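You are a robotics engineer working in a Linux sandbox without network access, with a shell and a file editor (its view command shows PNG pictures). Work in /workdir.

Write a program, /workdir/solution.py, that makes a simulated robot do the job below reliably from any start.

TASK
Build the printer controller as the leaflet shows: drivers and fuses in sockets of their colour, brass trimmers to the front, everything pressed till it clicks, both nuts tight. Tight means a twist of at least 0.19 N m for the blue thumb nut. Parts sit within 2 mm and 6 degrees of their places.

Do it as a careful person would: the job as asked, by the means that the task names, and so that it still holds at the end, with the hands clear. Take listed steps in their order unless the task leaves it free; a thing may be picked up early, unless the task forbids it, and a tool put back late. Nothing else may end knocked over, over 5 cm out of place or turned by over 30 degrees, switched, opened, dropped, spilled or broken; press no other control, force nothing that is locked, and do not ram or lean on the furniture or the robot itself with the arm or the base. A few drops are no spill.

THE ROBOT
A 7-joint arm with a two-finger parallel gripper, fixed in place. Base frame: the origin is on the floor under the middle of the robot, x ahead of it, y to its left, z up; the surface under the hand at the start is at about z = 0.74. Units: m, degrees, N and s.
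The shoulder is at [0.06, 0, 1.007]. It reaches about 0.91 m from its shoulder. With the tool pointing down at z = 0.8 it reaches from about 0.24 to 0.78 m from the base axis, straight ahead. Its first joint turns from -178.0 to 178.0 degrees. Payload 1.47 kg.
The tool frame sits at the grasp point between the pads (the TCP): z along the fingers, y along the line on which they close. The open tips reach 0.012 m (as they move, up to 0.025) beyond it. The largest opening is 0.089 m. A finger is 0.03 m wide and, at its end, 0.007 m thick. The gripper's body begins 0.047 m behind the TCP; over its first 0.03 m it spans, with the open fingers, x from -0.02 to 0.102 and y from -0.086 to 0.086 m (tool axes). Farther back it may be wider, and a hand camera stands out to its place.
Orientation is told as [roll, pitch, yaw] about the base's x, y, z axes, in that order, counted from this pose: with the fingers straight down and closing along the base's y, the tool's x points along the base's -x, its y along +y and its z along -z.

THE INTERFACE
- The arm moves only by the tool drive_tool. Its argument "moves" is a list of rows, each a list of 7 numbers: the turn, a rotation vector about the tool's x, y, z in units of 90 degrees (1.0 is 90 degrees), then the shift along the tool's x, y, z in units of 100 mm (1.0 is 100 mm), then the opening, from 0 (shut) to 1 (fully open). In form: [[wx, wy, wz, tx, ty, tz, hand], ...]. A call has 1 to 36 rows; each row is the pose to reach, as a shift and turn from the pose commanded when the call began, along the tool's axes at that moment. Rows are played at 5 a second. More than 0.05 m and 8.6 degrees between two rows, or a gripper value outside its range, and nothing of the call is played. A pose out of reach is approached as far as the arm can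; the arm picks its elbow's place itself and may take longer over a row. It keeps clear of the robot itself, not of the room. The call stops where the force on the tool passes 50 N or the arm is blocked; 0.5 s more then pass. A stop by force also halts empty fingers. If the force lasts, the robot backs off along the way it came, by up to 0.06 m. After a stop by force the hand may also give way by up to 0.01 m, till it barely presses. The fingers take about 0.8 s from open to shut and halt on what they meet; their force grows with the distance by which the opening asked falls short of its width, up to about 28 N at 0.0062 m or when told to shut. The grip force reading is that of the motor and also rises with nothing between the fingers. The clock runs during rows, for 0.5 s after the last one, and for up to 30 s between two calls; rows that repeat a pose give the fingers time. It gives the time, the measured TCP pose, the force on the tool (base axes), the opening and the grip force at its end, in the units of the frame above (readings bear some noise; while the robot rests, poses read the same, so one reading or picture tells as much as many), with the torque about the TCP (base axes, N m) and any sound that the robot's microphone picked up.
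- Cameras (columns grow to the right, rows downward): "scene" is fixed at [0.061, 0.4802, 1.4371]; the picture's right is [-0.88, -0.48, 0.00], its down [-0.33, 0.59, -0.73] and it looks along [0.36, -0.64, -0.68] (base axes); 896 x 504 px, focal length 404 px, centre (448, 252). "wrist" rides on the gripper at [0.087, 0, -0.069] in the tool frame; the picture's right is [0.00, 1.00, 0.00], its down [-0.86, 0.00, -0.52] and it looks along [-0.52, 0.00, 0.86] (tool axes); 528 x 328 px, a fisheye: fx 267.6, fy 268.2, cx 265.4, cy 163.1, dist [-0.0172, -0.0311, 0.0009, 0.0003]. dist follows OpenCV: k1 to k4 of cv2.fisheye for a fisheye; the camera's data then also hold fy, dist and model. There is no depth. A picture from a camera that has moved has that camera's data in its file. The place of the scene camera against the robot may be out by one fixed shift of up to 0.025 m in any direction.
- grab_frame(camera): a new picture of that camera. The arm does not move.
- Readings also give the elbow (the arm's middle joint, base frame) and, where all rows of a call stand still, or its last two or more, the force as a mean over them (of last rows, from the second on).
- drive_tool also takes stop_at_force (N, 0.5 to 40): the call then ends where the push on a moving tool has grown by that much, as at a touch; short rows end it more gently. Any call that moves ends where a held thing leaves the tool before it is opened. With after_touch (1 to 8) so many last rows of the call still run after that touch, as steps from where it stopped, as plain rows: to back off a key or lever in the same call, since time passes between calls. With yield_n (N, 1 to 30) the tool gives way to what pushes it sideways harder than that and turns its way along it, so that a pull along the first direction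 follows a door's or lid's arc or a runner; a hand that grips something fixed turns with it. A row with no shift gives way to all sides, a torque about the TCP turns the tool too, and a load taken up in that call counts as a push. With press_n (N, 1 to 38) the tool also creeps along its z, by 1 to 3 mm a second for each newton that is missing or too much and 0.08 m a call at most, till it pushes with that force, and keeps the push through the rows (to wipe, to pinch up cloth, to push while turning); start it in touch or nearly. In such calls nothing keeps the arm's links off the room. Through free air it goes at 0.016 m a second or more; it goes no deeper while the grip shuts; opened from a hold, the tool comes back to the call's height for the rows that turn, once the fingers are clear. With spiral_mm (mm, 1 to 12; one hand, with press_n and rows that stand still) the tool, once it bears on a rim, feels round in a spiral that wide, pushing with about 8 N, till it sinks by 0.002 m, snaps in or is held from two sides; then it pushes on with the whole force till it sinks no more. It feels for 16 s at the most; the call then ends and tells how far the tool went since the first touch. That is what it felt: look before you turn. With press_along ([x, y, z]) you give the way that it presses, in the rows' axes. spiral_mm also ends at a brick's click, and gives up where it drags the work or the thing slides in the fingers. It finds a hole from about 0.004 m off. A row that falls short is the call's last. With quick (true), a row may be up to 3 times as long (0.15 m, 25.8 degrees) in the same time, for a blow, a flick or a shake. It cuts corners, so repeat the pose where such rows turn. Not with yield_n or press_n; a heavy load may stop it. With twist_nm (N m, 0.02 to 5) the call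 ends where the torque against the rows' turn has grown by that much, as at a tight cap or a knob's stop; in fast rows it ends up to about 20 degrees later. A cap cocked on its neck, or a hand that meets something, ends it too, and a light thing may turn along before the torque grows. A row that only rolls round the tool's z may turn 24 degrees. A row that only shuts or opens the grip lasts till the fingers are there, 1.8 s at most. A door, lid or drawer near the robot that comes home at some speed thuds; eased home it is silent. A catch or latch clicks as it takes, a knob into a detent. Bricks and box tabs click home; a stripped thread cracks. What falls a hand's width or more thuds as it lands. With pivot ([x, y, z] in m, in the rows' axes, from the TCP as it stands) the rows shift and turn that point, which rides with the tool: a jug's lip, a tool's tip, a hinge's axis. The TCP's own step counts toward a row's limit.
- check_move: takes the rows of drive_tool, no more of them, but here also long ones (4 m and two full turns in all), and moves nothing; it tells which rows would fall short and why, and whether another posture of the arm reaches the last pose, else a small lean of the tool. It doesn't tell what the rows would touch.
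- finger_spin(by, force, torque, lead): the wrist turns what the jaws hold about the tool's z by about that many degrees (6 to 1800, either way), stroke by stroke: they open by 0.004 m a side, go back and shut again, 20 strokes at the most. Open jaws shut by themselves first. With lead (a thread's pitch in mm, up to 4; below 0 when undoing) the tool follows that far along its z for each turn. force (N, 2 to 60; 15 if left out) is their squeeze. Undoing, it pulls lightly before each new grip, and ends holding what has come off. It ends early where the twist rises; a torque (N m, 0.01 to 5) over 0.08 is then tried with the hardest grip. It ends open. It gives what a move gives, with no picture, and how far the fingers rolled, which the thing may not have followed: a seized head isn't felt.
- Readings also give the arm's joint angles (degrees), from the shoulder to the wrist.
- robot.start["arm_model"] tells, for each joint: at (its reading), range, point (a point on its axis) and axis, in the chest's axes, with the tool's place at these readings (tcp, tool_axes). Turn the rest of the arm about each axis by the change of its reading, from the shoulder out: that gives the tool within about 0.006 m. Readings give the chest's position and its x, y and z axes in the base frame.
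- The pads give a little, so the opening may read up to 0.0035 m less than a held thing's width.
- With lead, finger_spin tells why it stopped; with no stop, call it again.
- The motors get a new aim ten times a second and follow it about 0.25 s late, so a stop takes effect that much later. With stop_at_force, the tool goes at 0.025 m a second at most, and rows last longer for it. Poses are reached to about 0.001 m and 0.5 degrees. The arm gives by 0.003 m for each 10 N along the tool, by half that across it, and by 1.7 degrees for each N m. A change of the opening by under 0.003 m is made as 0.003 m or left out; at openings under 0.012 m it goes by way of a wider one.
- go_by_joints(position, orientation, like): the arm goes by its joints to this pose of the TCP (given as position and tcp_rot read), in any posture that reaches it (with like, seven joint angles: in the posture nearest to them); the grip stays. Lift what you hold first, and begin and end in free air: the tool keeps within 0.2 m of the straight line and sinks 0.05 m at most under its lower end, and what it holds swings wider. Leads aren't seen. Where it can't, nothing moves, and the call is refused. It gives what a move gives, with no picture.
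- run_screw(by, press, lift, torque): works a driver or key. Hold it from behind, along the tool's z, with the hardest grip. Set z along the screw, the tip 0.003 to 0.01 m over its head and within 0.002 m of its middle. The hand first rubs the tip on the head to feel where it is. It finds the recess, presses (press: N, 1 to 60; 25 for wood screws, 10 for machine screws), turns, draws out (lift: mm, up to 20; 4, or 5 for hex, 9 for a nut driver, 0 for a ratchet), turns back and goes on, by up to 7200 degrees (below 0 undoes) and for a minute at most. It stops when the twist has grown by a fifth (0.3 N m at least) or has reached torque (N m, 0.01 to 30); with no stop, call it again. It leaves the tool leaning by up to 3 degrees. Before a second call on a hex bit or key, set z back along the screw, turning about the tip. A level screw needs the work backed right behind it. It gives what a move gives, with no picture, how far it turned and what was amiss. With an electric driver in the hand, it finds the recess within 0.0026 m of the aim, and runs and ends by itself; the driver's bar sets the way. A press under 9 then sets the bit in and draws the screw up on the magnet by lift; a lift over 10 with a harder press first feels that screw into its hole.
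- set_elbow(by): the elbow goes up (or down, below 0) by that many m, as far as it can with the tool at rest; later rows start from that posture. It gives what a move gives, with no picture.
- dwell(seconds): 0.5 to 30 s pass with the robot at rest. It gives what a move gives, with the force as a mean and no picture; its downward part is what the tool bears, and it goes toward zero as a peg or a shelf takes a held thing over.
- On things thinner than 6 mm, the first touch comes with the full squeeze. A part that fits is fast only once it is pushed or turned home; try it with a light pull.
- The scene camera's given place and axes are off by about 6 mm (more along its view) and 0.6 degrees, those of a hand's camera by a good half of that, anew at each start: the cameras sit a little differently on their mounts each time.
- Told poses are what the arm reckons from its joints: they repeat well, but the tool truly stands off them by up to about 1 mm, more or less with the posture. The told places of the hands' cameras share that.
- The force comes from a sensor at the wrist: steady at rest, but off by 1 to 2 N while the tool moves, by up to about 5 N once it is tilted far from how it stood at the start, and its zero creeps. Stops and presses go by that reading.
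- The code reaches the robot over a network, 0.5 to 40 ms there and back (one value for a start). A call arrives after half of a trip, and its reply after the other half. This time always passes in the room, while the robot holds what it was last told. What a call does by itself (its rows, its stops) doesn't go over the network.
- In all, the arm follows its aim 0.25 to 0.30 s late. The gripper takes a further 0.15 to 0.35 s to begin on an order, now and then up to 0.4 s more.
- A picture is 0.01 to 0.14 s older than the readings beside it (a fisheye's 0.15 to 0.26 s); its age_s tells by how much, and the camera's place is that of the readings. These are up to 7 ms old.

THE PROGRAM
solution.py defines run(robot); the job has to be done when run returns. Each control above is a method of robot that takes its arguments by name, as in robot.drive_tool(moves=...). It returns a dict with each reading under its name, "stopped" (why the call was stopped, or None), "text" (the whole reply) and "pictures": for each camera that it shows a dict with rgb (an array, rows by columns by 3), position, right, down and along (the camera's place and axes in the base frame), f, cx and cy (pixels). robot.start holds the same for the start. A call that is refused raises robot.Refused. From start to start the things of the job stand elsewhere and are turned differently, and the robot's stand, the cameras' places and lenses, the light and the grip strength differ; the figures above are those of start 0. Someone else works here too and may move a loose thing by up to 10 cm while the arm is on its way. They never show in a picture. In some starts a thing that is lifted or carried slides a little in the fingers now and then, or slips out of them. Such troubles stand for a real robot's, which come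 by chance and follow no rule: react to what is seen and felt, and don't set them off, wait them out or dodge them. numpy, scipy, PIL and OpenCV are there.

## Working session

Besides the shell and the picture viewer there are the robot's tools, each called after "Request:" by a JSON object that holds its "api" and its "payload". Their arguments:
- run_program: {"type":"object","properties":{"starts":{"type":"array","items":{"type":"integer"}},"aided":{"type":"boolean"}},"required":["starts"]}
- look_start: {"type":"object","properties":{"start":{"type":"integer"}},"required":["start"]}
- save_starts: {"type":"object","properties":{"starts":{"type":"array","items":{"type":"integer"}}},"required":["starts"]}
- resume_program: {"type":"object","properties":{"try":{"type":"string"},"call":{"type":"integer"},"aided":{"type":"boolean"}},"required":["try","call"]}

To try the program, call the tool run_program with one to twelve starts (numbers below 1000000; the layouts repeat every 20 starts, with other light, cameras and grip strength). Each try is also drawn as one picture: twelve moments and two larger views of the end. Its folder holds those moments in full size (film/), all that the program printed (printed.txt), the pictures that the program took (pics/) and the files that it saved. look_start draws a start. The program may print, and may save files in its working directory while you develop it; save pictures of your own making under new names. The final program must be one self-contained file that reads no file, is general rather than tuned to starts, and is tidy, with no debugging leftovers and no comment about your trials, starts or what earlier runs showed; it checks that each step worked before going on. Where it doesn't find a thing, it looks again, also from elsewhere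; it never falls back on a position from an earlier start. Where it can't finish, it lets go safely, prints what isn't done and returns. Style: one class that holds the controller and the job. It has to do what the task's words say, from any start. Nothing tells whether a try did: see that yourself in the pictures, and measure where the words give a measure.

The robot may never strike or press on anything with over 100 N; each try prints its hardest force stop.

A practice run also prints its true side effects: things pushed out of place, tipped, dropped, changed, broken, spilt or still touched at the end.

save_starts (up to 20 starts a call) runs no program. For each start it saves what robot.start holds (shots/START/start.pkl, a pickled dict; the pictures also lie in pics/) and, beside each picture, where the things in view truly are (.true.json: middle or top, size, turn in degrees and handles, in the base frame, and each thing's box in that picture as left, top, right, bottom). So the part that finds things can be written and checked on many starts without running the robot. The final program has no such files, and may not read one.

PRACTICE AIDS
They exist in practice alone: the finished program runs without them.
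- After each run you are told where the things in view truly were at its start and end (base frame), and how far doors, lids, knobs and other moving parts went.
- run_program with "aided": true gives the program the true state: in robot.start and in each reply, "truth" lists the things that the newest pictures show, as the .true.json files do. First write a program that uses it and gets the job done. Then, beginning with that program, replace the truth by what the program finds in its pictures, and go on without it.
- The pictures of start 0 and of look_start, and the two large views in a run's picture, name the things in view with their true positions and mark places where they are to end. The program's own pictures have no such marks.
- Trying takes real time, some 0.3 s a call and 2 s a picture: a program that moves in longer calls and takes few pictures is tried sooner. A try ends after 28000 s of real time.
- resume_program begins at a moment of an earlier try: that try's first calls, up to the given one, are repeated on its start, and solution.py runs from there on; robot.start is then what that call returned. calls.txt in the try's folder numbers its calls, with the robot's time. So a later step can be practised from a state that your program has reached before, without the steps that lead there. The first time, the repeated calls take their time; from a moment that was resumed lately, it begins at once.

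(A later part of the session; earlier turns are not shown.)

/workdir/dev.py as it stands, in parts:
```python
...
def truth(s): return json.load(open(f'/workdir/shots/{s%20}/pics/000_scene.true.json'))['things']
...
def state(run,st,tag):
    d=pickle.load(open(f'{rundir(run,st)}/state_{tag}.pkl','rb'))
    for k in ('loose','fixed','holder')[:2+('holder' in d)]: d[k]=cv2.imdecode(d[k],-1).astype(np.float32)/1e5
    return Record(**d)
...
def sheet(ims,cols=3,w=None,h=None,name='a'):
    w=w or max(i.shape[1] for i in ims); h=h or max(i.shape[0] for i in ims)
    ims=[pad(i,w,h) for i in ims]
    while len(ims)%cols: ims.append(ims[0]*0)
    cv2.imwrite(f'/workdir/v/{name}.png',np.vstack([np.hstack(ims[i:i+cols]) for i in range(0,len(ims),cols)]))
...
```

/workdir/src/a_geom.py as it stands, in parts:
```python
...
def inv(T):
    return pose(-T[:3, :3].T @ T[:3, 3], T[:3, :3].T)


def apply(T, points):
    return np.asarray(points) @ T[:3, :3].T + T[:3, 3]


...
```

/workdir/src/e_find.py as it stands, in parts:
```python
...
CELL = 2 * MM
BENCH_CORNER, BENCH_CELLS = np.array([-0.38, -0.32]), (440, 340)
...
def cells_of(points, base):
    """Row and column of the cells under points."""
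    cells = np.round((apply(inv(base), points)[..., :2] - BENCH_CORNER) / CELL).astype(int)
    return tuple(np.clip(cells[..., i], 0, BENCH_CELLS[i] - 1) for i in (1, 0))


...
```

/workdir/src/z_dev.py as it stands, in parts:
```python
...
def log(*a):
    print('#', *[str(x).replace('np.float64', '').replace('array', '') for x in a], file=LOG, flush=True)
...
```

```bash
cd /workdir && cat src/e_find.py
```

```text
# ---------------------------------------------------------------- finding things by their looks

PAINTS = dict(red=(1.35, 0.35, 0.3), green=(0.45, 1.15, 0.62), purple=(0.78, 0.45, 1.05), white=(2, 1.95, 1.85),
              blue=(0.42, 0.66, 1.35), yellow=(1.6, 1.35, 0.3), black=(0.33, 0.33, 0.34), brass=(1.5, 1.25, 0.75),
              metal=(1.7, 1.7, 1.7), steel=(1.3, 1.3, 1.3), slate=(0.62, 0.62, 0.65), navy=(0.28, 0.42, 0.72),
              pine=(0.4, 1, 0.6), teal=(0.4, 0.8, 0.75), ivory=(1.6, 1.55, 1.42))
HUES = dict(red=-8, yellow=-80, green=-132, blue=120, purple=55)
TABLE_GREY = 0.45


def face_colours(model, T):
    """The colours to be expected of the table and of each face."""
    colours = np.full((len(model.shade), 3), TABLE_GREY, np.float32)
    upward = np.r_[1, np.maximum(model.normal @ T[2, :3], 0)]
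    for (paint, _), shade in model.shades.items():
        here, dim = model.shade == shade, 0.3 if paint.endswith("metal") else 0.55
        light = (dim + (1 - dim) * upward[here, None]) * (0.4 if paint.startswith("dark") else 1)
        colours[here] *= light * PAINTS[paint.split()[-1]]
    return colours


def tones(rgb):
    """Logarithmic colours, with hue counting for more than brightness."""
    logs = np.log(rgb + 0.05)
    return 1.7 * logs - 0.7 * logs.mean(-1, keepdims=True)


def likeness(plan, model, T, margin=4):
    """How like the model (1 is exactly) the plan looks, for each shift of T; and the shift of the first entry."""
    window = left, top, right, bottom = window_round(plan, apply(T, model.points), margin + 1)
    faces = draw(plan, model, T, window, 4)
    drawn, solid = (cv2.resize(image, (right - left, bottom - top), interpolation=cv2.INTER_AREA)
                    for image in (face_colours(model, T)[faces], np.float32(faces > 0)))
    shadow = 0.5 * blur(solid, 5 * MM / plan.step) * (1 - solid)
    mask = grow(solid > 0.5, margin).astype(np.float32)
    wanted = tones(blur(drawn * (1 - shadow[..., None]), plan.softness))
    wanted = (wanted - wanted[mask > 0].mean(0)) * mask[..., None]
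    seen = tones(plan.rgb)
    seen[plan.hidden] = np.median(seen, axis=(0, 1))

    def slide(image, kernel):
        return cv2.matchTemplate(np.ascontiguousarray(image), kernel, cv2.TM_CCORR)

    spread = slide((seen ** 2).sum(2), mask) - sum(slide(seen[..., c], mask) ** 2 for c in range(3)) / mask.sum()
    return 2 * slide(seen, wanted) / (spread + (wanted ** 2).sum()), np.array([-left, -top])


def best_matches(plan, model, poses):
    """Each of the poses, shifted to where it suits the plan best, as (likeness, pose), the best first."""
    found = []
    for T in poses:
        scores, first = likeness(plan, model, T)
        _, score, _, at = cv2.minMaxLoc(scores)
        found.append((score, shift(*(first + at) * (plan.step, -plan.step), 0) @ T))
    return sorted(found, key=lambda match: -match[0])


def find_large(view, model, T, half, turns):
    """The likeness and pose of a large flat thing in a square round T, turned from it by up to so many degrees."""
    for half, yaws in ((half, range(-turns, turns, 5)), (0.19, range(-3, 4))):
        plan = plan_view(view, T[:3, 3], half, half / 110)
        score, T = best_matches(plan, model, [T @ turn(Z, yaw) for yaw in yaws])[0]
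    return score, T


def recognise_large(views, part, T):
    """The fit of the board or cover as it lies level near T."""
    return fit(views, part.model, find_large(views[0], part.model, T, 0.2, 10)[1], (5, 5, 2, 1, 1, 3), (3, 2, 1, 1))


def recognise_fallen(views, part, T):
    """The fit of the board or cover as it lies near T at any height and slope."""
    starts = []
    for height in (-12, 0, 12, 24, 36):
        _, S = find_large(views[0], part.model, shift(0, 0, height * MM) @ T, 0.2, 15)
        for pitch, roll in itertools.product((0, -10, 10), (0, -18, 18)):
            tilted = S @ turn(Y, pitch) @ turn(X, roll)
            starts.append((sum(result.gain for view in views if (result := compare(view, part.model, tilted, 4))), tilted))
    results = [fit(views, part.model, S, (10, 10, 10, 15, 15, 5), (5, 4, 3, 2, 1, 1))
               for _, S in sorted(starts, key=lambda start: -start[0])[:5]]
    return max(filter(None, results), key=lambda result: result.score, default=None)


# ---------------------------------------------------------------- a height map of the bench

CELL = 2 * MM
BENCH_CORNER, BENCH_CELLS = np.array([-0.38, -0.32]), (440, 340)
LEAFLET_WIDTH, LEAFLET_SLOPE = 0.42, 65
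LEVELS = np.array([2, 6, 10, 14, 19, 25, 33, 43, 55, 70, 88, 108, 130]) * MM


def table_tone(views, base):
    """The colour that prevails round the base."""
    points = bench_points(base, 0)[60:260:4, 80:330:4]
    seen = [sample(view, tones(view.rgb), points)[sample(view, np.float32(~view.hidden), points) > 0.9] for view in views]
    return np.median(np.concatenate(seen), axis=0)


def bare_table(view, usual):
    """The pixels that show the table: large smooth patches of its colour, at least in part as bright as usual."""
    tone = blur(tones(view.rgb), 0.9)
    slope = np.sqrt(sum((np.gradient(tone, axis=axis) ** 2).mean(2) for axis in (0, 1)))
    grey = (tone - usual).mean(2)
    alike = (np.abs(tone - usual - grey[..., None]).max(2) < 0.13) & (np.abs(grey) < 0.7) & ~view.hidden
    if not alike.any():
        return alike
    smooth = alike & ~grow(slope > 0.012 + 1.5 * np.percentile(slope[alike], 35), 1)
    _, patch, stats, _ = cv2.connectedComponentsWithStats(np.uint8(smooth), connectivity=4)
    area, plain = stats[:, cv2.CC_STAT_AREA], np.bincount(patch.ravel(), ((grey < 0.3) & (grey > -0.5)).ravel())
    return grow(smooth & ((area > 1200) & (plain > 0.1 * area))[patch], 2) & ~view.hidden


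def colourless(view, usual):
    """The view with everything of a strong colour left out."""
    coloured = np.ptp(blur(tones(view.rgb), 0.9) - usual, axis=2) > 0.5
    return Record(**{**vars(view), "hidden": view.hidden | coloured})


def bench_points(base, z):
    cells = BENCH_CORNER + pixel_grid(BENCH_CELLS) * CELL
    return apply(base, np.dstack([cells, np.full(cells.shape[:2], z)]))


def height_map(views, base):
    """How high things may stand on each cell, and the cells of the bench. Space is empty where a fifth of
    the views see the table through it."""
    masks = [np.dstack([view.bare, ~view.hidden]).astype(np.float32) for view in views]
    heights = np.zeros(BENCH_CELLS[::-1], np.float32)
    for z, above in zip(LEVELS, np.r_[LEVELS[1:], 0.2]):
        points = bench_points(base, z)
        bare, seen = sum((sample(view, mask, points) > 0.5) * 1 for view, mask in zip(views, masks)).transpose(2, 0, 1)
        if z == LEVELS[0]:
            stats = cv2.connectedComponentsWithStats(np.uint8(~grow(bare <= 0.7 * seen, 3)))[2][1:]
            left, top, width, depth, _ = stats[stats[:, cv2.CC_STAT_AREA].argmax()]
            bench = np.zeros(bare.shape, bool)
            bench[max(top - 2, 0):top + depth + 2, max(left - 2, 0):left + width + 2] = True
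        heights[(bare < np.maximum(seen / 5, 1)) & (seen > 0) & bench & (heights > z - 20 * MM)] = (z + above) / 2
    return heights, bench


def leaflet_heights(views, base):
    """The height map of the leaflet that leans at the back. Its paper passes for table, so it is found by its outline."""
    def outline(inset):
        foot = [(x, inset, 0) for x in np.linspace(-0.2, 0.2, 24)]
        sides = [(s * (LEAFLET_WIDTH / 2 - inset), up, 0) for s in SIDES for up in np.linspace(0.01, 0.06, 6)]
        return apply(turn(X, LEAFLET_SLOPE), foot + sides)

    grid = itertools.product(np.arange(-0.1, 0.15, 0.01), np.arange(0.15, 0.29, 0.005), range(-18, 19, 2))
    poses = [base @ shift(x, y, 0) @ turn(Z, yaw) for x, y, yaw in grid]
    edges = [np.array([apply(T, points) for T in poses]) for points in (outline(5 * MM), outline(-5 * MM))]
    contrast = 0
    for view in views:
        light = np.where(view.hidden, np.float32(np.nan), blur(tones(view.rgb)[..., 0], 1))
        inside, outside = (sample(view, light, points, np.nan) for points in edges)
        contrast += np.nansum(np.clip(inside - outside, -0.3, 0.3), axis=1)
    x, y, _ = np.float32(apply(inv(poses[contrast.argmax()]), bench_points(base, 0))).transpose(2, 0, 1)
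    rise = np.clip((y + 5 * MM) * np.tan(np.radians(LEAFLET_SLOPE)), 0, 0.28)
    return np.float32(rise * (np.abs(x) < LEAFLET_WIDTH / 2 + 8 * MM))


def cells_of(points, base):
    """Row and column of the cells under points."""
    cells = np.round((apply(inv(base), points)[..., :2] - BENCH_CORNER) / CELL).astype(int)
    return tuple(np.clip(cells[..., i], 0, BENCH_CELLS[i] - 1) for i in (1, 0))


def solid_heights(model, T, base):
    """The height map of a model."""
    heights = np.zeros(BENCH_CELLS[::-1], np.float32)
    solids = [apply(T, corners_of(*box)) for box in zip(model.low, model.high)]
    for corners in sorted(solids, key=lambda corners: corners[:, 2].max()):
        outline = cv2.convexHull(np.int32(np.c_[cells_of(corners, base)[::-1]]))
        cv2.fillConvexPoly(heights, outline, corners[:, 2].max() - base[2, 3])
    return heights


def widened(heights, by):
    return cv2.dilate(heights, cv2.getStructuringElement(cv2.MORPH_ELLIPSE, (2 * round(by / CELL) + 1,) * 2))


def spot_at(point, area=1.0, search=8 * MM):
    """A place where a small part may be: area is that of the patch round it, matches how like each part it looks."""
    return Record(at=point, area=area, search=search, matches={})


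def spots_on(taken, base):
    """Points that cover the small things in a map of taken cells, each with the area of its patch."""
    taken = np.uint8(grow(~grow(~taken, 2), 2))
    _, patch, stats, _ = cv2.connectedComponentsWithStats(taken, connectivity=4)
    inside = cv2.distanceTransform(taken, cv2.DIST_L2, 5) * CELL
    inside = blur(inside * ~grow(inside > 34 * MM, 20), 1)
    points, spots = bench_points(base, 0), []
    while inside.max() > 4 * MM:
        cell = np.unravel_index(inside.argmax(), inside.shape)
        spots.append(spot_at(points[cell], stats[patch[cell], cv2.CC_STAT_AREA] * CELL ** 2))
        inside[np.linalg.norm(points - points[cell], axis=2) < max(15 * MM, 1.3 * inside.max())] = 0
    return spots


def plan_of(view, part, middle, search):
    step = max(np.linalg.norm(view.camera[:3, 3] - middle) / view.focal[0], part.radius / 26)
    return plan_view(view, middle, search + part.radius + 16 * step, step)


def find_small(view, part, rests, spot, search, turn_step=15):
    """How like a part the view looks within some distance of a spot: (likeness, pose), the best first."""
    plan = plan_of(view, part, spot + 6 * MM * Z, search)
    return best_matches(plan, part.model, [shift(spot) @ turn(Z, yaw) @ rest for rest, period in rests
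                                           for yaw in range(0, period, turn_step)])


def views_of(views, spot):
    """The views that show a spot, those from straight above first."""
    def clear(view):
        ring = spot + 15 * MM * np.array([[X, Y, -X, -Y, 0 * Z]])
        return sample(view, np.float32(view.hidden), ring, outside=1).max() == 0

    return sorted(filter(clear, views), key=lambda view: np.linalg.norm(view.camera[:3, 3] - spot))


def likeness_at(views, part, T):
    """How like the part at this very pose the views look."""
    scores = []
    for view in views:
        field, (x, y) = likeness(plan_of(view, part, apply(T, part.middle), 0), part.model, T)
        scores.append(field[max(-y - 1, 0):2 - y, max(-x - 1, 0):2 - x].max())
    return float(np.mean(scores))


def has_its_colour(views, part, T, usual, paint=None):
    """Whether a paint of the part, else its main one, shows where it should, judged against the table's usual tone."""
    paint = paint or part.paint
    own = [shade for (name, _), shade in part.model.shades.items() if name == paint]
    pixels = np.concatenate([view.rgb[np.isin(part.model.shade, own)[draw(view, part.model, T)] & ~view.hidden]
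                             for view in views])
    if not len(pixels):
        return False
    red, green, blue = np.median(tones(pixels), axis=0) - usual
    strength, hue = np.hypot(red - green, blue - green), heading((red - green, blue - green))
    return strength > 0.3 and abs(wrap(hue - HUES[paint])) < 24 if paint in HUES else strength < 0.55


def right_way_up(views, part, T, usual):
    """T, or T turned over if that is where the blue hub shows, by which alone the fan's faces differ."""
    poses = [T, T @ shift(part.middle) @ DOWN @ shift(-part.middle)] if part is FAN else [T]
    toward = np.mean([view.camera[:3, 3] for view in views], axis=0) - T[:3, 3]
    return max(poses, key=lambda S: (has_its_colour(views, part, S, usual, "blue"), -S[:3, 2] @ toward))


def find_holder(views, spots):
    """The pose of the fuse holder at one of these spots, or None."""
    matches = [find_small(view.pale, HOLDER, HOLDER.rests, spot.at, 16 * MM)[0]
               for spot in spots if spot.area > 0.002 for view in views_of(views, spot.at)[:1]]
    results = [fit([view.pale for view in views_of(views, T[:3, 3])[:3]], HOLDER.model, T, (3, 3, 0.05, 0.05, 0.05, 8))
               for _, T in sorted(matches, key=lambda match: -match[0])[:8]]
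    best = max(filter(None, results), key=lambda result: result.score, default=None)
    return best.pose if best and best.score > 0.5 else None


def recognise(views, part, rests, spot, search):
    """The pose of a part near a spot that suits close views best, with its fit and likeness; or None."""
    guesses = [sorted((match for view in views for match in find_small(view, part, [rest], spot, search, 10)),
                      key=lambda match: -match[0]) for rest in rests]
    best, found = max(matches[0][0] for matches in guesses), []
    for matches in guesses:
        tried = []
        for score, T in matches:
            if score > 0.65 * best and all(apart(T, S)[1] > 40 for S in tried) and len(tried) < 4:
                tried.append(T)
                loose = (2, 2, 3, 2, 2, 6) if T[2, 2] > 0.9 else (2, 2, 3, 10, 10, 6)
                if result := fit(views, part.model, T, loose):
                    result.likeness = likeness_at(views, part, result.pose)
                    found.append(result)
    if not found:
        return None
    first = max(found, key=lambda result: result.score + result.likeness)
    rivals = [result for result in found if result.score + result.likeness > first.score + first.likeness - 0.25]
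    return max(rivals, key=lambda result: result.gain / abs(first.gain) + result.likeness)


# ---------------------------------------------------------------- finding a part that has fallen on the assembly

def changed(view, earlier, z):
    """The pixels that differ from an earlier view from the same stance, other than by light or a slight shift."""
    points = on_level(view, pixel_grid(view.size), z)
    now, then = blur(tones(view.rgb), 0.6), sample(earlier, blur(tones(earlier.rgb), 0.6), points)
    light = cv2.medianBlur(np.uint8(np.clip((now - then)[::4, ::4] * 100 + 128, 0, 255)), 21)
    then += cv2.resize(light, view.size) / np.float32(100) - 1.28
    differs = np.maximum(now - cv2.dilate(then, None), cv2.erode(then, None) - now).max(2) > 0.28
    differs &= ~view.hidden & (sample(earlier, np.float32(earlier.hidden), points, outside=1) == 0)
    solid = ~grow(~grow(differs, 2), 4)
    return ~grow(~grow(solid, 7), 5)


def stray_point(views, base, radius):
    """The middle of the likeliest lump of this radius that would fill the views' changed pixels, and how well it does."""
    steps = np.arange(-0.17, 0.17, CELL), np.arange(-0.08, 0.08, CELL), np.arange(0.003, 0.07, CELL)
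    points = apply(base, np.stack(np.meshgrid(*steps, indexing="ij"), -1))
    flat = points.reshape(len(points), -1, 3)
    votes = sum(sample(view, np.float32(view.changed), flat) for view in views)
    voters = sum(sample(view, np.float32(~view.hidden), flat) for view in views)
    share = gaussian_filter((votes / np.maximum(voters, 3)).reshape(points.shape[:3]) ** 2, 0.3 * radius / CELL)
    return points.reshape(-1, 3)[share.argmax()], share.max()


def cut_out(view, usual):
    """The view with all that has not changed painted over as bare table."""
    keep = blur(np.float32(view.changed), 0.8)[..., None]
    table = np.exp((usual + 0.7 * usual.mean()) / 1.7) - 0.05
    return Record(**{**vars(view), "rgb": np.float32(view.rgb * keep + table * (1 - keep))})


def tumbled_pose(views, cut, part, middle):
    """The pose of a part that lies anyhow round a point. cut are the views with their background painted over."""
    ups = [up for up in itertools.product((-1, 0, 1), repeat=3) if any(up) and (part.period == 360 or up[:2] >= (0, 0))]
    poses = [shift(middle) @ turn(Z, yaw) @ pose(rot=resting(part.model, unit(np.array(up)))[:3, :3]) @ shift(-part.middle)
             for up in ups for yaw in range(0, 360 if any(up[:2]) else part.period, 20)]
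    plans = [plan_of(view, part, middle, 0) for view in cut]
    scores = [np.mean([likeness(plan, part.model, T)[0].max() for plan in plans]) for T in poses]
    tried, found = [], []
    for T in (poses[i] for i in np.argsort(scores)[::-1]):
        if len(tried) < 12 and all(apart(T, S)[1] > 35 for S in tried):
            tried.append(T)
            if result := fit(views, part.model, T, (3, 3, 4, 15, 15, 15), (3, 2, 1, 1)):
                result.likeness = likeness_at(cut, part, result.pose)
                found.append(result)
    return max(found, key=lambda result: result.score + result.likeness, default=None)
```

```bash
cd /workdir && ./nt 038 120 "" 190 | grep -n "did not click" | head -2; ./nt 038 120 "" 190 | awk '/checkpoint (6|7|8|9) /{on=1} /checkpoint 10 /{exit} on' | grep -v "NOT FOUND" | grep -B22 -A40 "did not click" | cut -c1-170; cat dev.py
```

```text
140:TROUBLE heat sink it did not click
hover [573.9 -205.5 740.0 0.0 0.0 21.0] 0.84 'off' [-0. 0.2]
short 0.4
truth in hand [0. 0.5 1. ] tilt 0 yaw 0
in hand 0.7 2.89 [0.2 0.1 0.1] [0. -0.7 -0.1] gap 0.0
in hand 0.44 1.78 [0. 0.1 -2.6] [0. -3. -0.] gap 0.0
touched [-0.1 -0.1 0.6] seat yaw in tool 180
offered [0. 0.2 0.4]
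pressed [0.3 -0.5 -0.7] True
==== checkpoint 8 call 738 real 775 sim 354
ranked heat sink 0.83 [489.9 -130.5]
inspect heat sink [489.5 -130.1 740.6 0.8 -1.4 117.0] 0.89 0.87 True
grip heat sink [-0.0 0.0 28.3 180.0 0.0 0.0] cost 0 0 w 13.0 gap 23.0 share 0.67 skew 0 -13 direct
hover [490.7 -132.6 740.2 0.0 -0.0 117.5] 0.68 'off' [0.7 -2.3]
short 0.5
truth in hand [-2.2 0.2 -0.3] tilt 0 yaw 0
in hand 0.87 6.2 [-1.7 -0. -0.1] [0. 0.4 -0.1] gap 0.0
in hand 0.87 6.16 [-0.4 -0.3 -1.5] [0. 0.2 -0.1] gap 0.0
touched [0.2 0.1 1.6] seat yaw in tool 0
offered [0.6 1.3 -0.2]
pressed [0.5 1.2 -1.4] False
tips touch [0.3 -0.2 0.4]
pushed [0.2 -0.3 -0.1] False
TROUBLE heat sink it did not click
stray heat sink [16. 22. 19.] 0.75
tumbled [9.9 24.6 19.3 -91.6 1.4 -93.8] 0.61 0.58 True
 truth stray [[16.5 24.3 19. ] -95 90 [-33.5 16.4 32. ] 0 0 [-67.5 16.4 33. ] 180 0 [-69.6 -57.6 6. ] 19 0 [-102.5 61.4 6. ] 44 0] found [15.7 24.2 19.2]
grip heat sink [-0.4 -27.6 -1.5 -0.0 -42.0 -90.0] cost 3326 2926 w 13.0 gap 23.0 share 0.25 skew 0 -12 
hover [447.0 -34.9 759.3 -91.6 1.4 175.5] 0.88 'off' [-0.3 -0.5]
short 0.0
put down [140.0 -311.8 747.0 -91.6 1.4 -60.0] cost -832 touch -3.5
inspect heat sink [170.8 -312.1 741.3 -0.1 -0.0 89.3] 0.06 0.26 True
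TROUBLE heat sink it did not stay where it was put
ranked heat sink 1.2 [140.0 -311.8]
inspect heat sink [167.7 -317.0 737.7 0.2 -0.1 163.4] 0.06 0.08 True
ranked heat sink 1.0 [140.0 -311.8]
inspect heat sink [171.8 -305.5 740.3 -0.0 0.0 89.5] 0.04 0.27 True
ranked heat sink 0.81 [430.3 -132.7]
inspect heat sink [445.4 -131.5 739.1 -0.6 -0.7 176.9] 0.27 0.31 True
ranked heat sink 0.94 [412.3 192.1]
inspect heat sink [405.6 161.1 743.5 -15.8 -82.4 -72.4] 0.17 0.28 True
ranked heat sink 0.81 [465.4 -135.7]
inspect heat sink [452.3 -132.2 747.5 85.6 -3.6 -93.6] 0.2 0.28 True
ranked heat sink 0.8 [370.0 194.4]
inspect heat sink [370.9 193.6 754.3 176.4 -0.3 1.6] 0.15 0.24 True
ranked heat sink 0.78 [363.7 46.2]
inspect heat sink [364.7 45.3 739.0 -0.8 -0.6 108.1] 0.83 0.84 True
grip heat sink [-0.0 0.0 28.3 180.0 0.0 0.0] cost 41 41 w 13.0 gap 23.0 share 0.67 skew 0 -13 direct
hover [364.5 45.1 740.0 -0.0 -0.0 107.9] 0.71 'off' [-0.1 0.3]
short -0.2
truth in hand [-0.8 -0.5 -0.1] tilt 1 yaw 180
in hand 0.9 5.68 [0.4 0.3 -0. ] [0.1 0.6 -0.3] gap 0.0
in hand 0.66 4.18 [0.2 -0.1 -1.1] [0.1 -0.3 -0.2] gap 0.0
touched [0.4 0.4 1.4] seat yaw in tool 0
offered [0.3 0.8 1.2]
pressed [0.1 0.3 0.2] True
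==== checkpoint 9 call 1099 real 1215 sim 520
ranked heat sink 0.78 [684.3 -336.2]
inspect heat sink [711.0 -325.8 746.3 179.8 -77.1 94.0] 0.38 0.55 True
ranked heat sink 0.77 [462.4 85.5]
inspect heat sink [483.9 78.1 740.5 -0.5 1.9 133.8] 0.8 0.82 True
grip heat sink [-4.0 0.0 28.3 180.0 0.0 0.0] cost 32 32 w 13.0 gap 23.0 share 0.67 skew 0 -13 direct
hover [484.0 78.4 740.1 -0.0 0.0 134.1] 0.86 'off' [0.3 -0.1]
short -0.1
import os; os.environ["OPENBLAS_NUM_THREADS"]="1"
import pickle,sys,time,json,glob
for _f in sorted(glob.glob('/workdir/src/[a-y]_*.py')): exec(compile(open(_f).read(),_f,'exec'))
np.set_printoptions(precision=2,suppress=True,linewidth=190)
from vw import grid,label
def asview(d):
    v=Record(**d); v.rgb=v.rgb.astype(np.float32)/255; v.hidden=hidden_by_hand(v,2); return v
def rundir(run,start=None): return sorted(glob.glob(f'/workdir/runs/{run}_start{"*" if start is None else start}'))[0]
def load(run,start=None): return [asview(d) for d in pickle.load(open(rundir(run,start)+'/views.pkl','rb'))]
def picview(p,tool,gap,corr=np.eye(4),name=''):
    told=pose(p['position'],Rotation.from_matrix(np.c_[p['right'],p['down'],p['along']]).as_matrix())
    return asview(dict(camera=told@corr,focal=np.array([p['f'],p['fy']]),centre=np.array([p['cx'],p['cy']]),lens=np.r_[p['dist'][::-1],1],size=(528,328),rgb=p['rgb'],softness=0.85,tool=tool,gap=gap,name=name))
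def oldload(run):
    C=pickle.load(open('/workdir/cal3.pkl','rb'))[1]
    return [picview(s['pic'],pose(s['p'],s['R']),s['gap'],C,s['name']) for s in pickle.load(open(rundir(run)+'/shots.pkl','rb')) if 'fy' in s['pic']]
def startview(s):
    st=pickle.load(open(f'/workdir/shots/{s}/start.pkl','rb'))
    return picview(st['pictures']['wrist'],pose(st['position'],Rotation.from_euler('xyz',st['tcp_rot'],degrees=True).as_matrix()@np.diag([-1,1,-1])),st['finger_gap'])
def truth(s): return json.load(open(f'/workdir/shots/{s%20}/pics/000_scene.true.json'))['things']
def u8(rgb,g=1): return np.ascontiguousarray(np.clip(rgb[...,::-1]*255*g,0,255).astype(np.uint8))
def overlay(v,items,window=None,k=4,raw=False,margin=8):
    if window is None: window=window_round(v,apply(items[0][1],items[0][0].points),margin)
    l,t,r,b=window
    im=cv2.resize(v.rgb[t:b,l:r,::-1],None,fx=k,fy=k,interpolation=cv2.INTER_CUBIC)
    im=np.clip(im*235/max(np.percentile(im,99.5),0.25),0,255).astype(np.uint8)
    if not raw:
      for m,T in items:
        f=m.shade[draw(v,m,T,window,k)]
        e=(f!=np.roll(f,1,0))|(f!=np.roll(f,1,1)); im[e]=(0.4*im[e]+0.6*np.array([0,255,255])).astype(np.uint8)
    return np.ascontiguousarray(im[::-1,::-1] if v.lens is not None else im)
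def pad(im,w,h):
    s=min(1,w/im.shape[1],h/im.shape[0]); im=cv2.resize(im,None,fx=s,fy=s,interpolation=cv2.INTER_AREA) if s<1 else im
    o=np.zeros((h,w,3),np.uint8); o[:im.shape[0],:im.shape[1]]=im[:h,:w]; return o
def show(T): return np.round(np.r_[T[:3,3]*1000,Rotation.from_matrix(T[:3,:3]).as_euler('xyz',degrees=True)],1).tolist()
def P(x,y,z,yaw): return shift(x*MM,y*MM,z*MM)@turn(Z,yaw)
def surveyed(run,st):
    base,mount=pickle.load(open(rundir(run,st)+'/cal.pkl','rb'))[:2]
    vs=[v for v in load(run,st) if 'survey' in v.name or 'listcomp' in v.name]
    for v in vs: v.camera=v.tool@mount; v.hidden=hidden_by_hand(v,2)
    return base,vs
PB={p.name.replace(' driver',' stepper driver').replace('heat sink','small heat sink').replace('terminal','green terminal'):p for p in SMALL_PARTS}
def state(run,st,tag):
    d=pickle.load(open(f'{rundir(run,st)}/state_{tag}.pkl','rb'))
    for k in ('loose','fixed','holder')[:2+('holder' in d)]: d[k]=cv2.imdecode(d[k],-1).astype(np.float32)/1e5
    return Record(**d)
ALL={p.name:p for p in [BOARD,COVER,*SMALL_PARTS]}
def R6(x,y,z,a,b,c): return pose(np.array([x,y,z])*MM,Rotation.from_euler('xyz',[a,b,c],degrees=True).as_matrix())
def crop(v,p,items,h=45,k=3,raw=False):
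    u=project(v,p); l,t=int(np.clip(u[0]-h,0,528-2*h)),int(np.clip(u[1]-h,0,328-2*h))
    return overlay(v,items,(l,t,l+2*h,t+2*h),k=k,raw=raw)
def log(*a): print(*[str(x).replace('np.float64','') for x in a])
def sheet(ims,cols=3,w=None,h=None,name='a'):
    w=w or max(i.shape[1] for i in ims); h=h or max(i.shape[0] for i in ims)
    ims=[pad(i,w,h) for i in ims]
    while len(ims)%cols: ims.append(ims[0]*0)
    cv2.imwrite(f'/workdir/v/{name}.png',np.vstack([np.hstack(ims[i:i+cols]) for i in range(0,len(ims),cols)]))
def builder(run,st,tag):
    g={}; os.chdir('/tmp'); exec(open('/workdir/src/z_dev.py').read().replace("def show(","def _show(").replace('def log(','def _log(').replace('np.set_printoptions','dict'),globals()); os.chdir('/workdir')
    return restore(None,rundir(run,st),tag)
def samples(run='030',starts=(61,65,68,72)):
    import re
    for st in starts:
        V=load(run,st); base=state(run,st,0).base
        Ps=[v for v in V if 'portraits' in v.name]; sets=[Ps[i:i+5] for i in range(0,len(Ps),5)]; lines=open(rundir(run,st)+'/log.txt').read().split('==== checkpoint')
        for chunk in lines:
            m=re.search(r'SAMPLE (\d+) (.*?) (\d+) \[',chunk)
            if not m or 'INJECTED' not in chunk: continue
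            i,name,n=int(m[1]),m[2],int(m[3]); k=[s[0].number for s in sets].index(n)
            if st==61 and i>10: continue
            def tr(vs): return {(t['name'],tuple(t['centre'])):t for v in vs for t in v.truth or [] if isinstance(t,dict) and 'centre' in t and name.split()[0] in t['name'] and name.split()[-1] in t['name']}
            old=tr(sets[k-1]); new=[t for key,t in tr(sets[k]).items() if all(np.linalg.norm(np.subtract(key[1],o[1]))>0.003 for o in old)]
            new=min(new,key=lambda t:np.linalg.norm(t['centre']-base[:3,3]),default=None)
            fitted=[j for j in (0,2,4,5,7,16) if j<i and not (st==72 and j==5)]
            yield Record(st=st,step=i,part=ALL[name],before=sets[k-1],after=sets[k],base=base,truth=new,fitted=fitted,at=None if new is None else apply(inv(base),new['centre'])/MM)
def SS(): return [Record(**{**s,'part':ALL[s['part']]}) for s in pickle.load(open('/tmp/S.pkl','rb'))]
```

```bash
cd /workdir && cat > t.py <<'EOF'
from dev import *
ims=[]
for st,tag in ((120,8),(157,17),(125,8),(121,8)):
    s=state('038',st,tag)
    im=cv2.applyColorMap(np.uint8(np.clip(s.loose/0.13,0,1)**0.6*255),cv2.COLORMAP_JET)
    im[s.loose==0]=(200,200,200); im[s.fixed>0]=(0,0,0)
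    r,c=cells_of(np.array([0.14,-0.312,0.74]),s.base)
    if st==120: cv2.circle(im,(int(c),int(r)),4,(255,0,255),-1)
    r,c=cells_of(np.array([0.0,0,0.74]),s.base); cv2.circle(im,(int(c),int(r)),4,(0,255,0),-1)
    rows,cols=np.nonzero(s.bench); print(st,BENCH_CORNER+np.array([cols.min(),rows.min()])*CELL,BENCH_CORNER+np.array([cols.max(),rows.max()])*CELL)
    ims.append(cv2.resize(im[::-1],None,fx=1.6,fy=1.6,interpolation=cv2.INTER_NEAREST))
sheet(ims,2)
for st in (120,121,123,124,125,146,128,149,132,135,157,139):
    s=state('038',st,1); rows,cols=np.nonzero(s.bench); print(st,BENCH_CORNER+np.array([cols.min(),rows.min()])*CELL,BENCH_CORNER+np.array([cols.max(),rows.max()])*CELL, apply(inv(s.base),(0,0,0.74)))
print([t for t in truth(0) if 'table' in t['name'] or 'bench' in t['name']])
EOF
python3 t.py
```

```text
120 [-0.26 -0.32] [0.5  0.34]
157 [-0.26 -0.22] [0.5  0.34]
125 [-0.26 -0.22] [0.5  0.34]
121 [-0.26 -0.22] [0.5  0.34]
120 [-0.26 -0.22] [0.5  0.34] [-0.03 -0.42  0.  ]
121 [-0.26 -0.22] [0.5  0.34] [-0.07 -0.57  0.  ]
123 [-0.26 -0.22] [0.5  0.34] [ 0.02 -0.57  0.  ]
124 [-0.26 -0.22] [0.5  0.34] [ 0.07 -0.57  0.  ]
125 [-0.26 -0.22] [0.5  0.34] [ 0.08 -0.47  0.  ]
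146 [-0.26 -0.22] [0.5  0.34] [ 0.03 -0.57  0.  ]
128 [-0.26 -0.22] [0.5  0.34] [ 0.12 -0.52  0.  ]
149 [-0.26 -0.22] [0.5  0.34] [-0.02 -0.52  0.  ]
132 [-0.26 -0.22] [0.5  0.34] [ 0.02 -0.57  0.  ]
135 [-0.26 -0.22] [0.5  0.34] [ 0.08 -0.57  0.  ]
157 [-0.26 -0.22] [0.5  0.34] [ 0.02 -0.57  0.  ]
139 [-0.26 -0.22] [0.5  0.34] [-0.03 -0.52  0.  ]
[]
```

View /workdir/v/a.png

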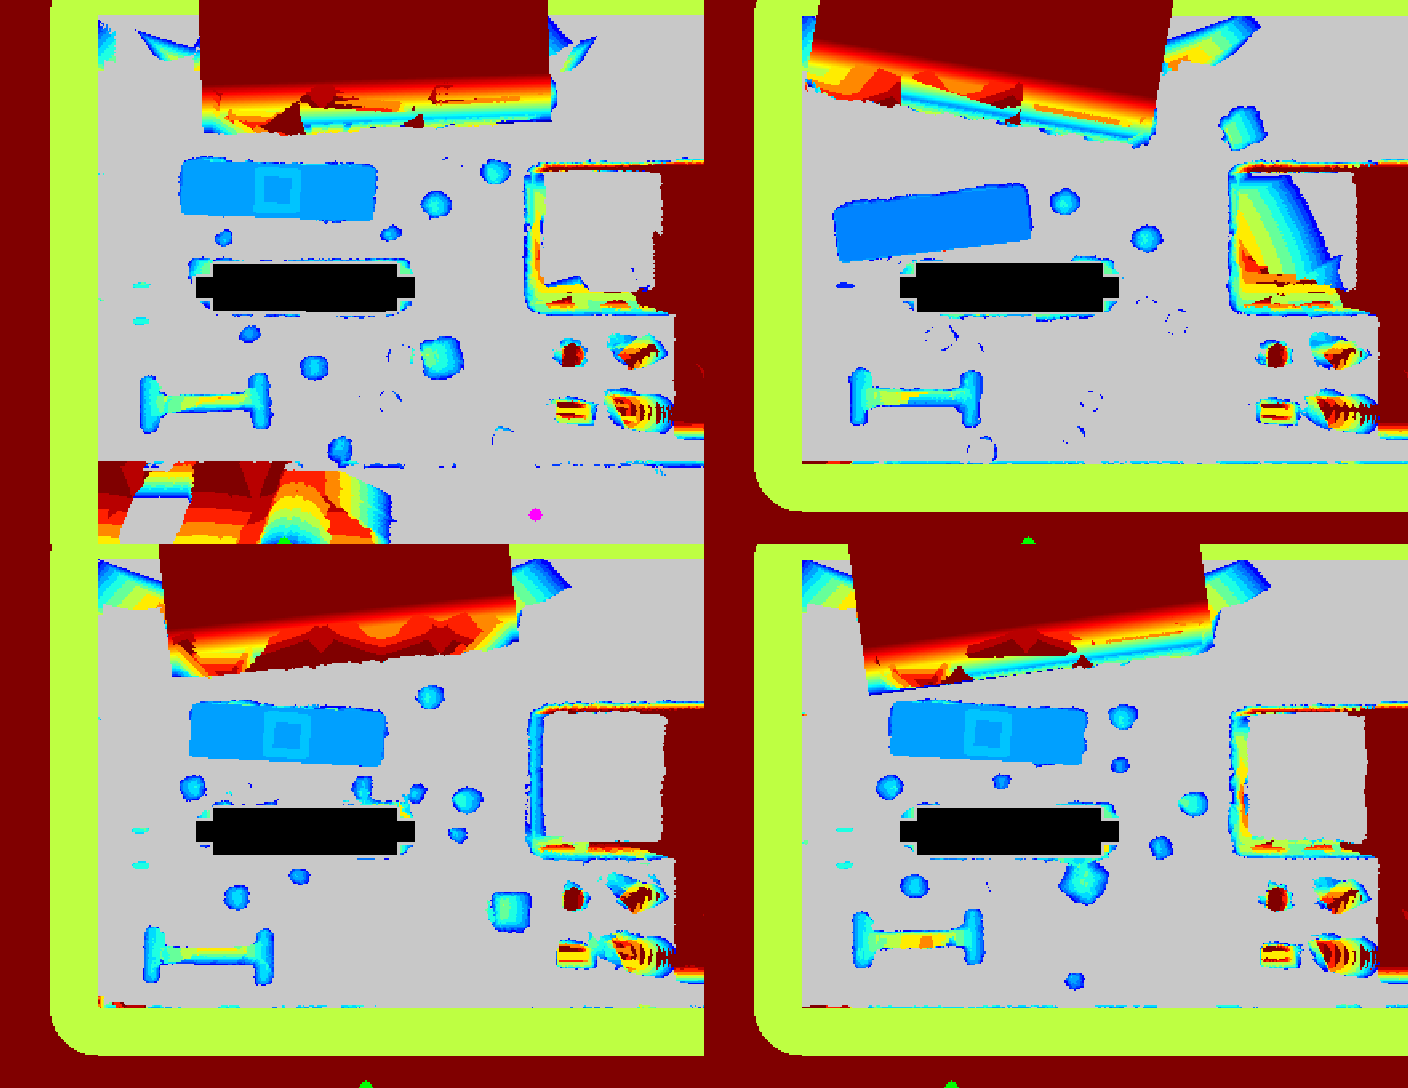

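```bash
cd /workdir && cat > t.py <<'EOF'
import re, glob, numpy as np, collections
num = r'-?\d+\.?\d*(?:e-?\d+)?'
rows = []
for f in sorted(glob.glob('runs/03[678]_start*/log.txt')):
    name = hov = tr = None; k = 0
    for l in open(f):
        if l.startswith('# grip'): name = ' '.join(l.split('[')[0].split()[2:]); sl = 'slanted' in l
        elif l.startswith('# hover') and 'off' in l:
            n = list(map(float, re.findall(num, l))); hov = (n[6], np.hypot(n[7], n[8]))
        elif l.startswith('# truth in hand'): tr = list(map(float, re.findall(num, l)))[:3]; k = 0
        elif l.startswith('# in hand') and tr and k == 0:
            n = list(map(float, re.findall(num, l))); k = 1
            rows.append((f[5:17], name.split()[-1] + '/' * sl, hov, tr, n[0], n[2], n[3])); tr = None
by = collections.defaultdict(list)
for r in rows: by[r[1]].append(r)
for n, rs in by.items():
    t = np.array([r[3][0] for r in rs]); x = np.array([r[5] for r in rs]); h = np.array([r[2][1] for r in rs])
    print(n, len(rs), 'truth x mean/sd', t.mean().round(2), t.std().round(2), 'seen x', x.mean().round(2), x.std().round(2), 'resid', (t - x).mean().round(2), (t - x).std().round(2), 'corr', np.corrcoef(t, x)[0, 1].round(2), 'hover', np.percentile(h, [50, 90, 100]).round(1))
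for r in rows:
    if abs(r[3][0]) > 1.35 or abs(r[5]) > 1.25 or r[2][1] > 1.3: print(r[0], r[1], 'hover', r[2][0], round(r[2][1], 1), 'truth', r[3], 'seen', r[4:])
EOF
python3 t.py; cat src/b_fit.py | sed -n 150,249p
```

```text
board 28 truth x mean/sd -0.2 0.38 seen x -0.18 0.38 resid -0.02 0.52 corr 0.07 hover [0.2 0.3 0.6]
driver 131 truth x mean/sd 0.01 0.53 seen x -0.15 0.34 resid 0.16 0.58 corr 0.17 hover [0.3 0.5 0.8]
sink 115 truth x mean/sd 0.07 0.76 seen x 0.08 0.69 resid -0.01 0.83 corr 0.35 hover [0.3 1.1 2.4]
fuse 26 truth x mean/sd -0.06 0.37 seen x -0.27 0.55 resid 0.2 0.71 corr -0.18 hover [0.4 0.7 0.9]
module 26 truth x mean/sd 0.12 0.61 seen x 0.2 0.44 resid -0.08 0.55 corr 0.49 hover [0.4 0.7 0.9]
block 49 truth x mean/sd -13.78 68.86 seen x 0.98 0.46 resid -14.76 68.97 corr -0.23 hover [0.3 0.5 0.7]
cover 19 truth x mean/sd 0.58 0.82 seen x 0.16 0.21 resid 0.42 0.9 corr -0.27 hover [0.3 1.9 2.2]
fan 7 truth x mean/sd -0.43 0.55 seen x 0.2 0.31 resid -0.63 0.44 corr 0.61 hover [0.3 0.5 0.7]
nut 4 truth x mean/sd 12.0 20.73 seen x 0.38 0.68 resid 11.62 20.9 corr -0.23 hover [0.3 0.6 0.8]
fuse/ 25 truth x mean/sd -0.64 0.82 seen x -0.68 0.82 resid 0.04 1.12 corr 0.07 hover [0.4 0.8 1. ]
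036_start102 board hover 0.71 0.3 truth [-0.2, -0.1, -0.3] seen (0.22, -1.4, 0.1)
036_start102 block hover 0.82 0.2 truth [-221.3, -88.7, -38.1] seen (0.88, 1.4, -0.1)
036_start102 block hover 0.82 0.3 truth [-0.7, 0.2, 0.5] seen (0.88, 1.5, -0.1)
036_start102 cover hover 0.64 1.8 truth [1.1, -0.0, -0.3] seen (0.81, -0.0, 0.1)
036_start102 nut hover 0.63 0.3 truth [-0.2, 0.2, 0.1] seen (0.49, 1.5, -0.1)
036_start104 fuse/ hover 0.87 0.7 truth [-0.5, -0.2, -0.1] seen (0.58, -2.1, -0.0)
036_start104 block hover 0.71 0.5 truth [0.6, 0.6, 0.3] seen (0.87, 1.5, 0.3)
036_start106 fuse/ hover 0.86 0.4 truth [1.5, -0.2, -1.0] seen (0.47, -1.4, 0.1)
036_start107 fuse/ hover 0.92 0.2 truth [-1.8, -0.5, 0.3] seen (0.38, -0.1, 0.1)
036_start107 block hover 0.84 0.2 truth [-54.1, 119.9, -38.3] seen (0.66, 0.9, 0.2)
036_start107 block hover 0.79 0.3 truth [0.2, 1.0, -0.0] seen (0.83, 1.3, 0.0)
036_start111 block hover 0.79 0.3 truth [147.8, -43.1, -19.2] seen (0.75, 0.5, 0.2)
036_start113 sink hover 0.86 0.9 truth [1.7, -0.1, -0.2] seen (0.22, -0.2, 0.1)
036_start113 sink hover 0.84 0.7 truth [2.0, -0.8, 0.1] seen (0.51, -0.3, 0.1)
036_start113 fuse/ hover 0.86 0.8 truth [-1.8, 0.7, -0.4] seen (0.43, -1.4, -0.1)
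036_start113 fuse/ hover 0.96 0.6 truth [-1.6, 0.8, 0.5] seen (0.55, -0.4, 0.1)
036_start113 block hover 0.76 0.7 truth [-11.9, -117.0, -38.5] seen (0.8, 1.4, 0.1)
036_start114 sink hover 0.72 0.3 truth [1.6, 0.2, -0.2] seen (0.74, 0.5, -0.0)
036_start114 sink hover 0.69 1.8 truth [2.1, -0.0, 0.6] seen (0.67, 1.7, 0.1)
036_start114 block hover 0.85 0.1 truth [-40.8, -148.7, -18.6] seen (0.83, 1.4, -0.0)
036_start116 block hover 0.82 0.1 truth [-192.4, -78.1, -37.9] seen (0.84, 1.5, 0.1)
036_start116 block hover 0.85 0.1 truth [0.0, -0.3, 0.4] seen (0.87, 1.6, 0.1)
036_start117 sink hover 0.62 1.7 truth [0.8, 0.8, 0.7] seen (0.29, 0.2, 0.1)
036_start117 fuse/ hover 0.85 0.7 truth [-1.8, 0.2, 0.4] seen (0.51, 0.0, 0.3)
036_start117 nut hover 0.59 0.8 truth [47.9, 177.2, -66.6] seen (0.67, 0.1, 0.3)
036_start118 block hover 0.78 0.3 truth [148.2, -42.2, -18.3] seen (0.84, 0.8, -0.0)
036_start118 cover hover 0.73 0.4 truth [1.4, 0.3, 0.0] seen (0.83, 0.2, 0.0)
037_start119 fuse/ hover 0.85 0.1 truth [-1.1, -0.8, 0.1] seen (0.51, -1.3, 0.2)
037_start119 block hover 0.86 0.2 truth [-99.3, -147.1, -36.5] seen (0.84, 1.4, 0.4)
037_start119 block hover 0.84 0.5 truth [-0.6, 0.5, 0.1] seen (0.81, 1.3, 0.2)
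037_start137 fuse hover 0.64 0.6 truth [0.4, 0.1, -2.0] seen (0.52, -1.6, 0.0)
037_start137 block hover 0.86 0.3 truth [0.4, -0.7, 0.0] seen (0.77, 1.4, 0.2)
037_start137 block hover 0.79 0.1 truth [148.4, -41.6, -19.3] seen (0.84, 0.8, 0.1)
038_start120 sink hover 0.68 2.4 truth [-2.2, 0.2, -0.3] seen (0.87, -1.7, -0.0)
038_start121 sink hover 0.91 0.4 truth [-1.2, -0.5, -1.7] seen (0.7, -2.0, -0.1)
038_start121 sink hover 0.62 1.5 truth [1.3, 0.3, -2.0] seen (0.75, -0.5, -0.1)
038_start121 sink hover 0.49 1.3 truth [1.2, 0.1, 0.8] seen (0.21, -0.2, 0.1)
038_start121 fuse hover 0.49 0.5 truth [0.3, -0.1, -1.3] seen (0.53, -1.6, -0.0)
038_start121 module hover 0.73 0.9 truth [-1.4, -0.2, 0.6] seen (0.89, -0.6, -0.0)
038_start121 block hover 0.78 0.1 truth [-0.1, -0.2, -3.1] seen (0.5, -1.3, -0.0)
038_start121 cover hover 0.72 0.2 truth [1.7, -0.5, 0.1] seen (0.8, 0.5, -0.1)
038_start123 driver hover 0.76 0.5 truth [1.7, -0.6, 0.4] seen (0.82, 0.2, 0.3)
038_start123 driver hover 0.83 0.4 truth [-1.6, 0.8, 0.4] seen (0.78, -0.8, 0.4)
038_start123 driver hover 0.72 0.2 truth [1.5, 1.1, -0.1] seen (0.56, 0.1, 0.3)
038_start123 sink hover 0.92 0.8 truth [-1.4, 0.4, 0.7] seen (0.77, -0.2, 0.1)
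038_start123 block hover 0.81 0.1 truth [-50.8, -10.8, -36.9] seen (0.84, 1.4, 0.4)
038_start123 cover hover 0.72 0.4 truth [1.5, -1.0, 0.0] seen (0.86, 0.1, 0.4)
038_start124 sink hover 0.73 1.4 truth [1.8, -0.1, 0.3] seen (0.35, 0.6, 0.3)
038_start124 block hover 0.74 0.4 truth [-148.4, 41.7, -18.7] seen (0.72, 1.1, 0.4)
038_start125 sink hover 0.74 1.1 truth [1.0, 0.2, 0.2] seen (0.61, 1.4, 0.0)
038_start125 block hover 0.81 0.4 truth [-111.9, -67.3, -37.3] seen (0.86, 1.0, 0.1)
038_start125 cover hover 0.62 2.2 truth [0.1, -0.1, -3.0] seen (0.25, 0.5, -1.2)
038_start128 sink hover 0.64 1.4 truth [1.6, 0.4, 0.1] seen (0.62, 0.1, 0.1)
038_start128 sink hover 0.65 1.5 truth [-1.4, -0.2, 0.9] seen (0.64, -1.0, 0.1)
038_start128 block hover 0.82 0.3 truth [76.1, -32.6, -38.1] seen (0.81, 1.0, -0.1)
038_start128 cover hover 0.64 0.3 truth [1.5, -0.1, 0.1] seen (0.74, 0.1, 0.1)
038_start132 driver hover 0.84 0.4 truth [-1.6, 0.7, 0.1] seen (0.6, 0.1, 0.3)
038_start135 sink hover 0.62 1.4 truth [1.0, -0.1, 0.4] seen (0.81, 1.5, 0.4)
038_start135 block hover 0.85 0.1 truth [0.2, 0.2, 0.7] seen (0.87, 1.4, -0.0)
038_start135 block hover 0.82 0.1 truth [-148.3, 42.5, -19.6] seen (0.72, 0.9, -0.0)
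038_start139 sink hover 0.78 0.2 truth [-1.0, -0.0, 0.3] seen (0.3, 1.4, -0.1)
038_start139 sink hover 0.82 0.2 truth [-0.4, -0.3, -1.3] seen (0.68, -1.9, 0.1)
038_start139 fuse/ hover 0.83 0.8 truth [-0.5, 0.7, -1.2] seen (0.5, -2.3, 0.2)
038_start139 block hover 0.77 0.0 truth [-100.3, -144.9, -37.9] seen (0.84, 0.5, 0.3)
038_start139 block hover 0.81 0.3 truth [0.7, -0.5, -0.0] seen (0.87, 1.3, 0.0)
038_start146 sink hover 0.65 0.2 truth [0.2, 0.2, -0.1] seen (0.34, 2.9, -0.2)
038_start146 fuse/ hover 0.89 0.8 truth [-1.0, -0.3, -0.4] seen (0.34, -1.5, 0.2)
038_start149 sink hover 0.7 1.2 truth [-2.0, 0.6, 0.8] seen (0.89, -1.5, 0.1)
038_start149 block hover 0.79 0.1 truth [-15.7, 118.5, -38.2] seen (0.76, 1.0, 0.3)
038_start149 block hover 0.8 0.1 truth [0.1, -0.5, -0.1] seen (0.87, 1.5, 0.2)
038_start149 cover hover 0.62 2.2 truth [-0.2, -0.3, -0.0] seen (0.42, 0.3, 0.3)
038_start157 sink hover 0.7 1.6 truth [-0.4, -0.3, -0.2] seen (0.55, 0.5, 0.0)
038_start157 fuse/ hover 0.85 0.4 truth [-1.5, -0.3, -0.3] seen (0.55, -1.5, 0.3)
038_start157 block hover 0.82 0.4 truth [0.3, -0.3, 0.6] seen (0.83, 1.4, 0.2)
    if min(w, h) < 12:
        return None
    fine = 4 if w * h < 20000 else 3
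    faces = draw(view, model, T, window, fine)
    coarse = faces[fine // 2::fine, fine // 2::fine]
    free = ~view.hidden[top:bottom, left:right]
    used = grow(coarse > 0, reach) & free
    if (used & (coarse > 0)).sum() < 30:
        return None
    present, cover = coverage(view, model, faces, fine)
    picture = view.rgb[top:bottom, left:right]
    weight = free.astype(np.float32)[..., None]
    near, far = (blur(weight, s * scale) + 1e-6 for s in (0.6, 2.2))

    def edges(image):
        image = blur(image * weight, 0.6 * scale)
        return image / near - blur(image, 2.12 * scale) / far

    basis, seen, cover = edges(cover), edges(picture)[used], cover[used]
    row, col = np.nonzero(used)
    slope = np.stack([basis[row, np.minimum(col + 1, w - 1)] - basis[row, np.maximum(col - 1, 0)],
                      basis[np.minimum(row + 1, h - 1), col] - basis[np.maximum(row - 1, 0), col]], -1) / 2
    basis, area = basis[used], cover.sum(0)
    plain = (cover.T @ picture[used]) / (area[:, None] + 1e-3)
    flow = pixel_flow(view, model, T, coarse, window, used)

    size = tile * max(1, scale / 2)
    across, down = (max(1, int(length / size)) for length in (w, h))
    tiles = row * down // h * across + col * across // w
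    information, pull, left_over, tint = np.zeros((6, 6)), np.zeros(6), 0.0, np.zeros_like(plain)
    for number in np.unique(tiles):
        here = tiles == number
        shades = np.abs(basis[here]).max(0) > 2e-3
        A, b = basis[here][:, shades], seen[here]
        trust = np.ones((len(b), 1))
        for _ in range(2):
            solver = np.linalg.inv((A * trust).T @ A + 0.01 * np.eye(shades.sum()))
            colours = solver @ ((A * trust).T @ b + 0.01 * plain[shades])
            miss = b - A @ colours
            error = (miss ** 2).sum(1)
            trust = 1 / (1 + error / (6 * error.mean() + 1e-5))[:, None]
        jacobian = -(colours.T @ slope[here][:, shades]) @ flow[here]
        flat = jacobian.reshape(len(b), -1)
        jacobian = (flat - A @ (solver @ ((A * trust).T @ flat))).reshape(-1, 6)
        noise = 10 * scale ** 2 * (error.mean() + 0.1 * (b ** 2).sum(1).mean() + 2e-5)
        weighted = jacobian * np.repeat(trust, 3, 0) / noise
        information += weighted.T @ jacobian
        pull += weighted.T @ miss.ravel()
        left_over += error.sum()
        tint[shades] += cover[here][:, shades].sum(0)[:, None] * colours
    names = [next((name for name, n in model.shades.items() if n == shade), None) for shade in present]
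    energy = float((seen ** 2).sum())
    return Record(pose=T, information=information, pull=pull, gain=energy - left_over, score=1 - left_over / energy,
                  colours=dict(zip(names, tint / (area[:, None] + 1e-3))), areas=dict(zip(names, area)),
                  sight=(used & (coarse > 0)).sum() / (coarse > 0).sum())


def fit(views, model, T, spread, scales=(2, 1, 1), axes=np.eye(3)):
    """The pose near T that suits the pictures best. spread tells how far (mm along, then degrees about
    the given axes) it may be expected to lie off."""
    both = np.kron(np.eye(2), axes)
    prior = both @ np.diag(np.r_[np.multiply(spread[:3], MM), np.radians(spread[3:])] ** -2.0) @ both.T
    start = T
    for scale in scales:
        for _ in range(4):
            results = [result for view in views if (result := compare(view, model, T, scale))]
            if not results:
                return None
            information = sum(result.information for result in results)
            pull = sum(result.pull for result in results) - prior @ twist_between(start, T)
            step = np.linalg.solve(information + prior, pull)
            before, after = (project(views[0], apply(S, model.points)) for S in (T, nudge(T, step)))
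            moved = np.abs(after - before).max()
            T = nudge(T, step * min(1, 3 * scale / (moved + 1e-9)))
            if moved < 0.12 * scale:
                break
    return Record(pose=T, information=information, score=np.mean([result.score for result in results]),
                  gain=sum(result.gain for result in results))


def solve_mount(views, model, T, mount, told):
    """The camera's mount and the pose of a level thing at T's height that make all views of it agree."""
    arm_error = np.diag(np.r_[[0.3 * MM] * 3, [0.0015] * 3] ** 2)
    doubt = np.r_[[4 * MM] * 3, [0.008] * 3, 1, 1, 0.05 * MM, 0.001, 0.001, 1]
    for scales in ((4, 3, 2), (2, 1), (1,)):
        sightings = []
        for view in views:
            view.camera = view.tool @ mount
            result = fit([view], model, T, np.multiply((2, 2, 2, 0.4, 0.4, 0.4), scales[0]), scales)
            if result:
                weight = np.linalg.inv(np.linalg.inv(result.information + np.eye(6)) + arm_error)
                sightings.append((view.tool, inv(view.camera) @ result.pose, np.linalg.cholesky(weight).T))

        def misses(x):
            return np.concatenate([x / doubt] + [w @ twist_between(nudge(T, x[6:]), tool @ nudge(told, x[:6]) @ seen)
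                                                 for tool, seen, w in sightings])

        x = least_squares(misses, np.zeros(12), x_scale=MM, loss="soft_l1").x
        mount, T = nudge(told, x[:6]), level(nudge(T, x[6:]), T[2, 3])
    return mount, T
```

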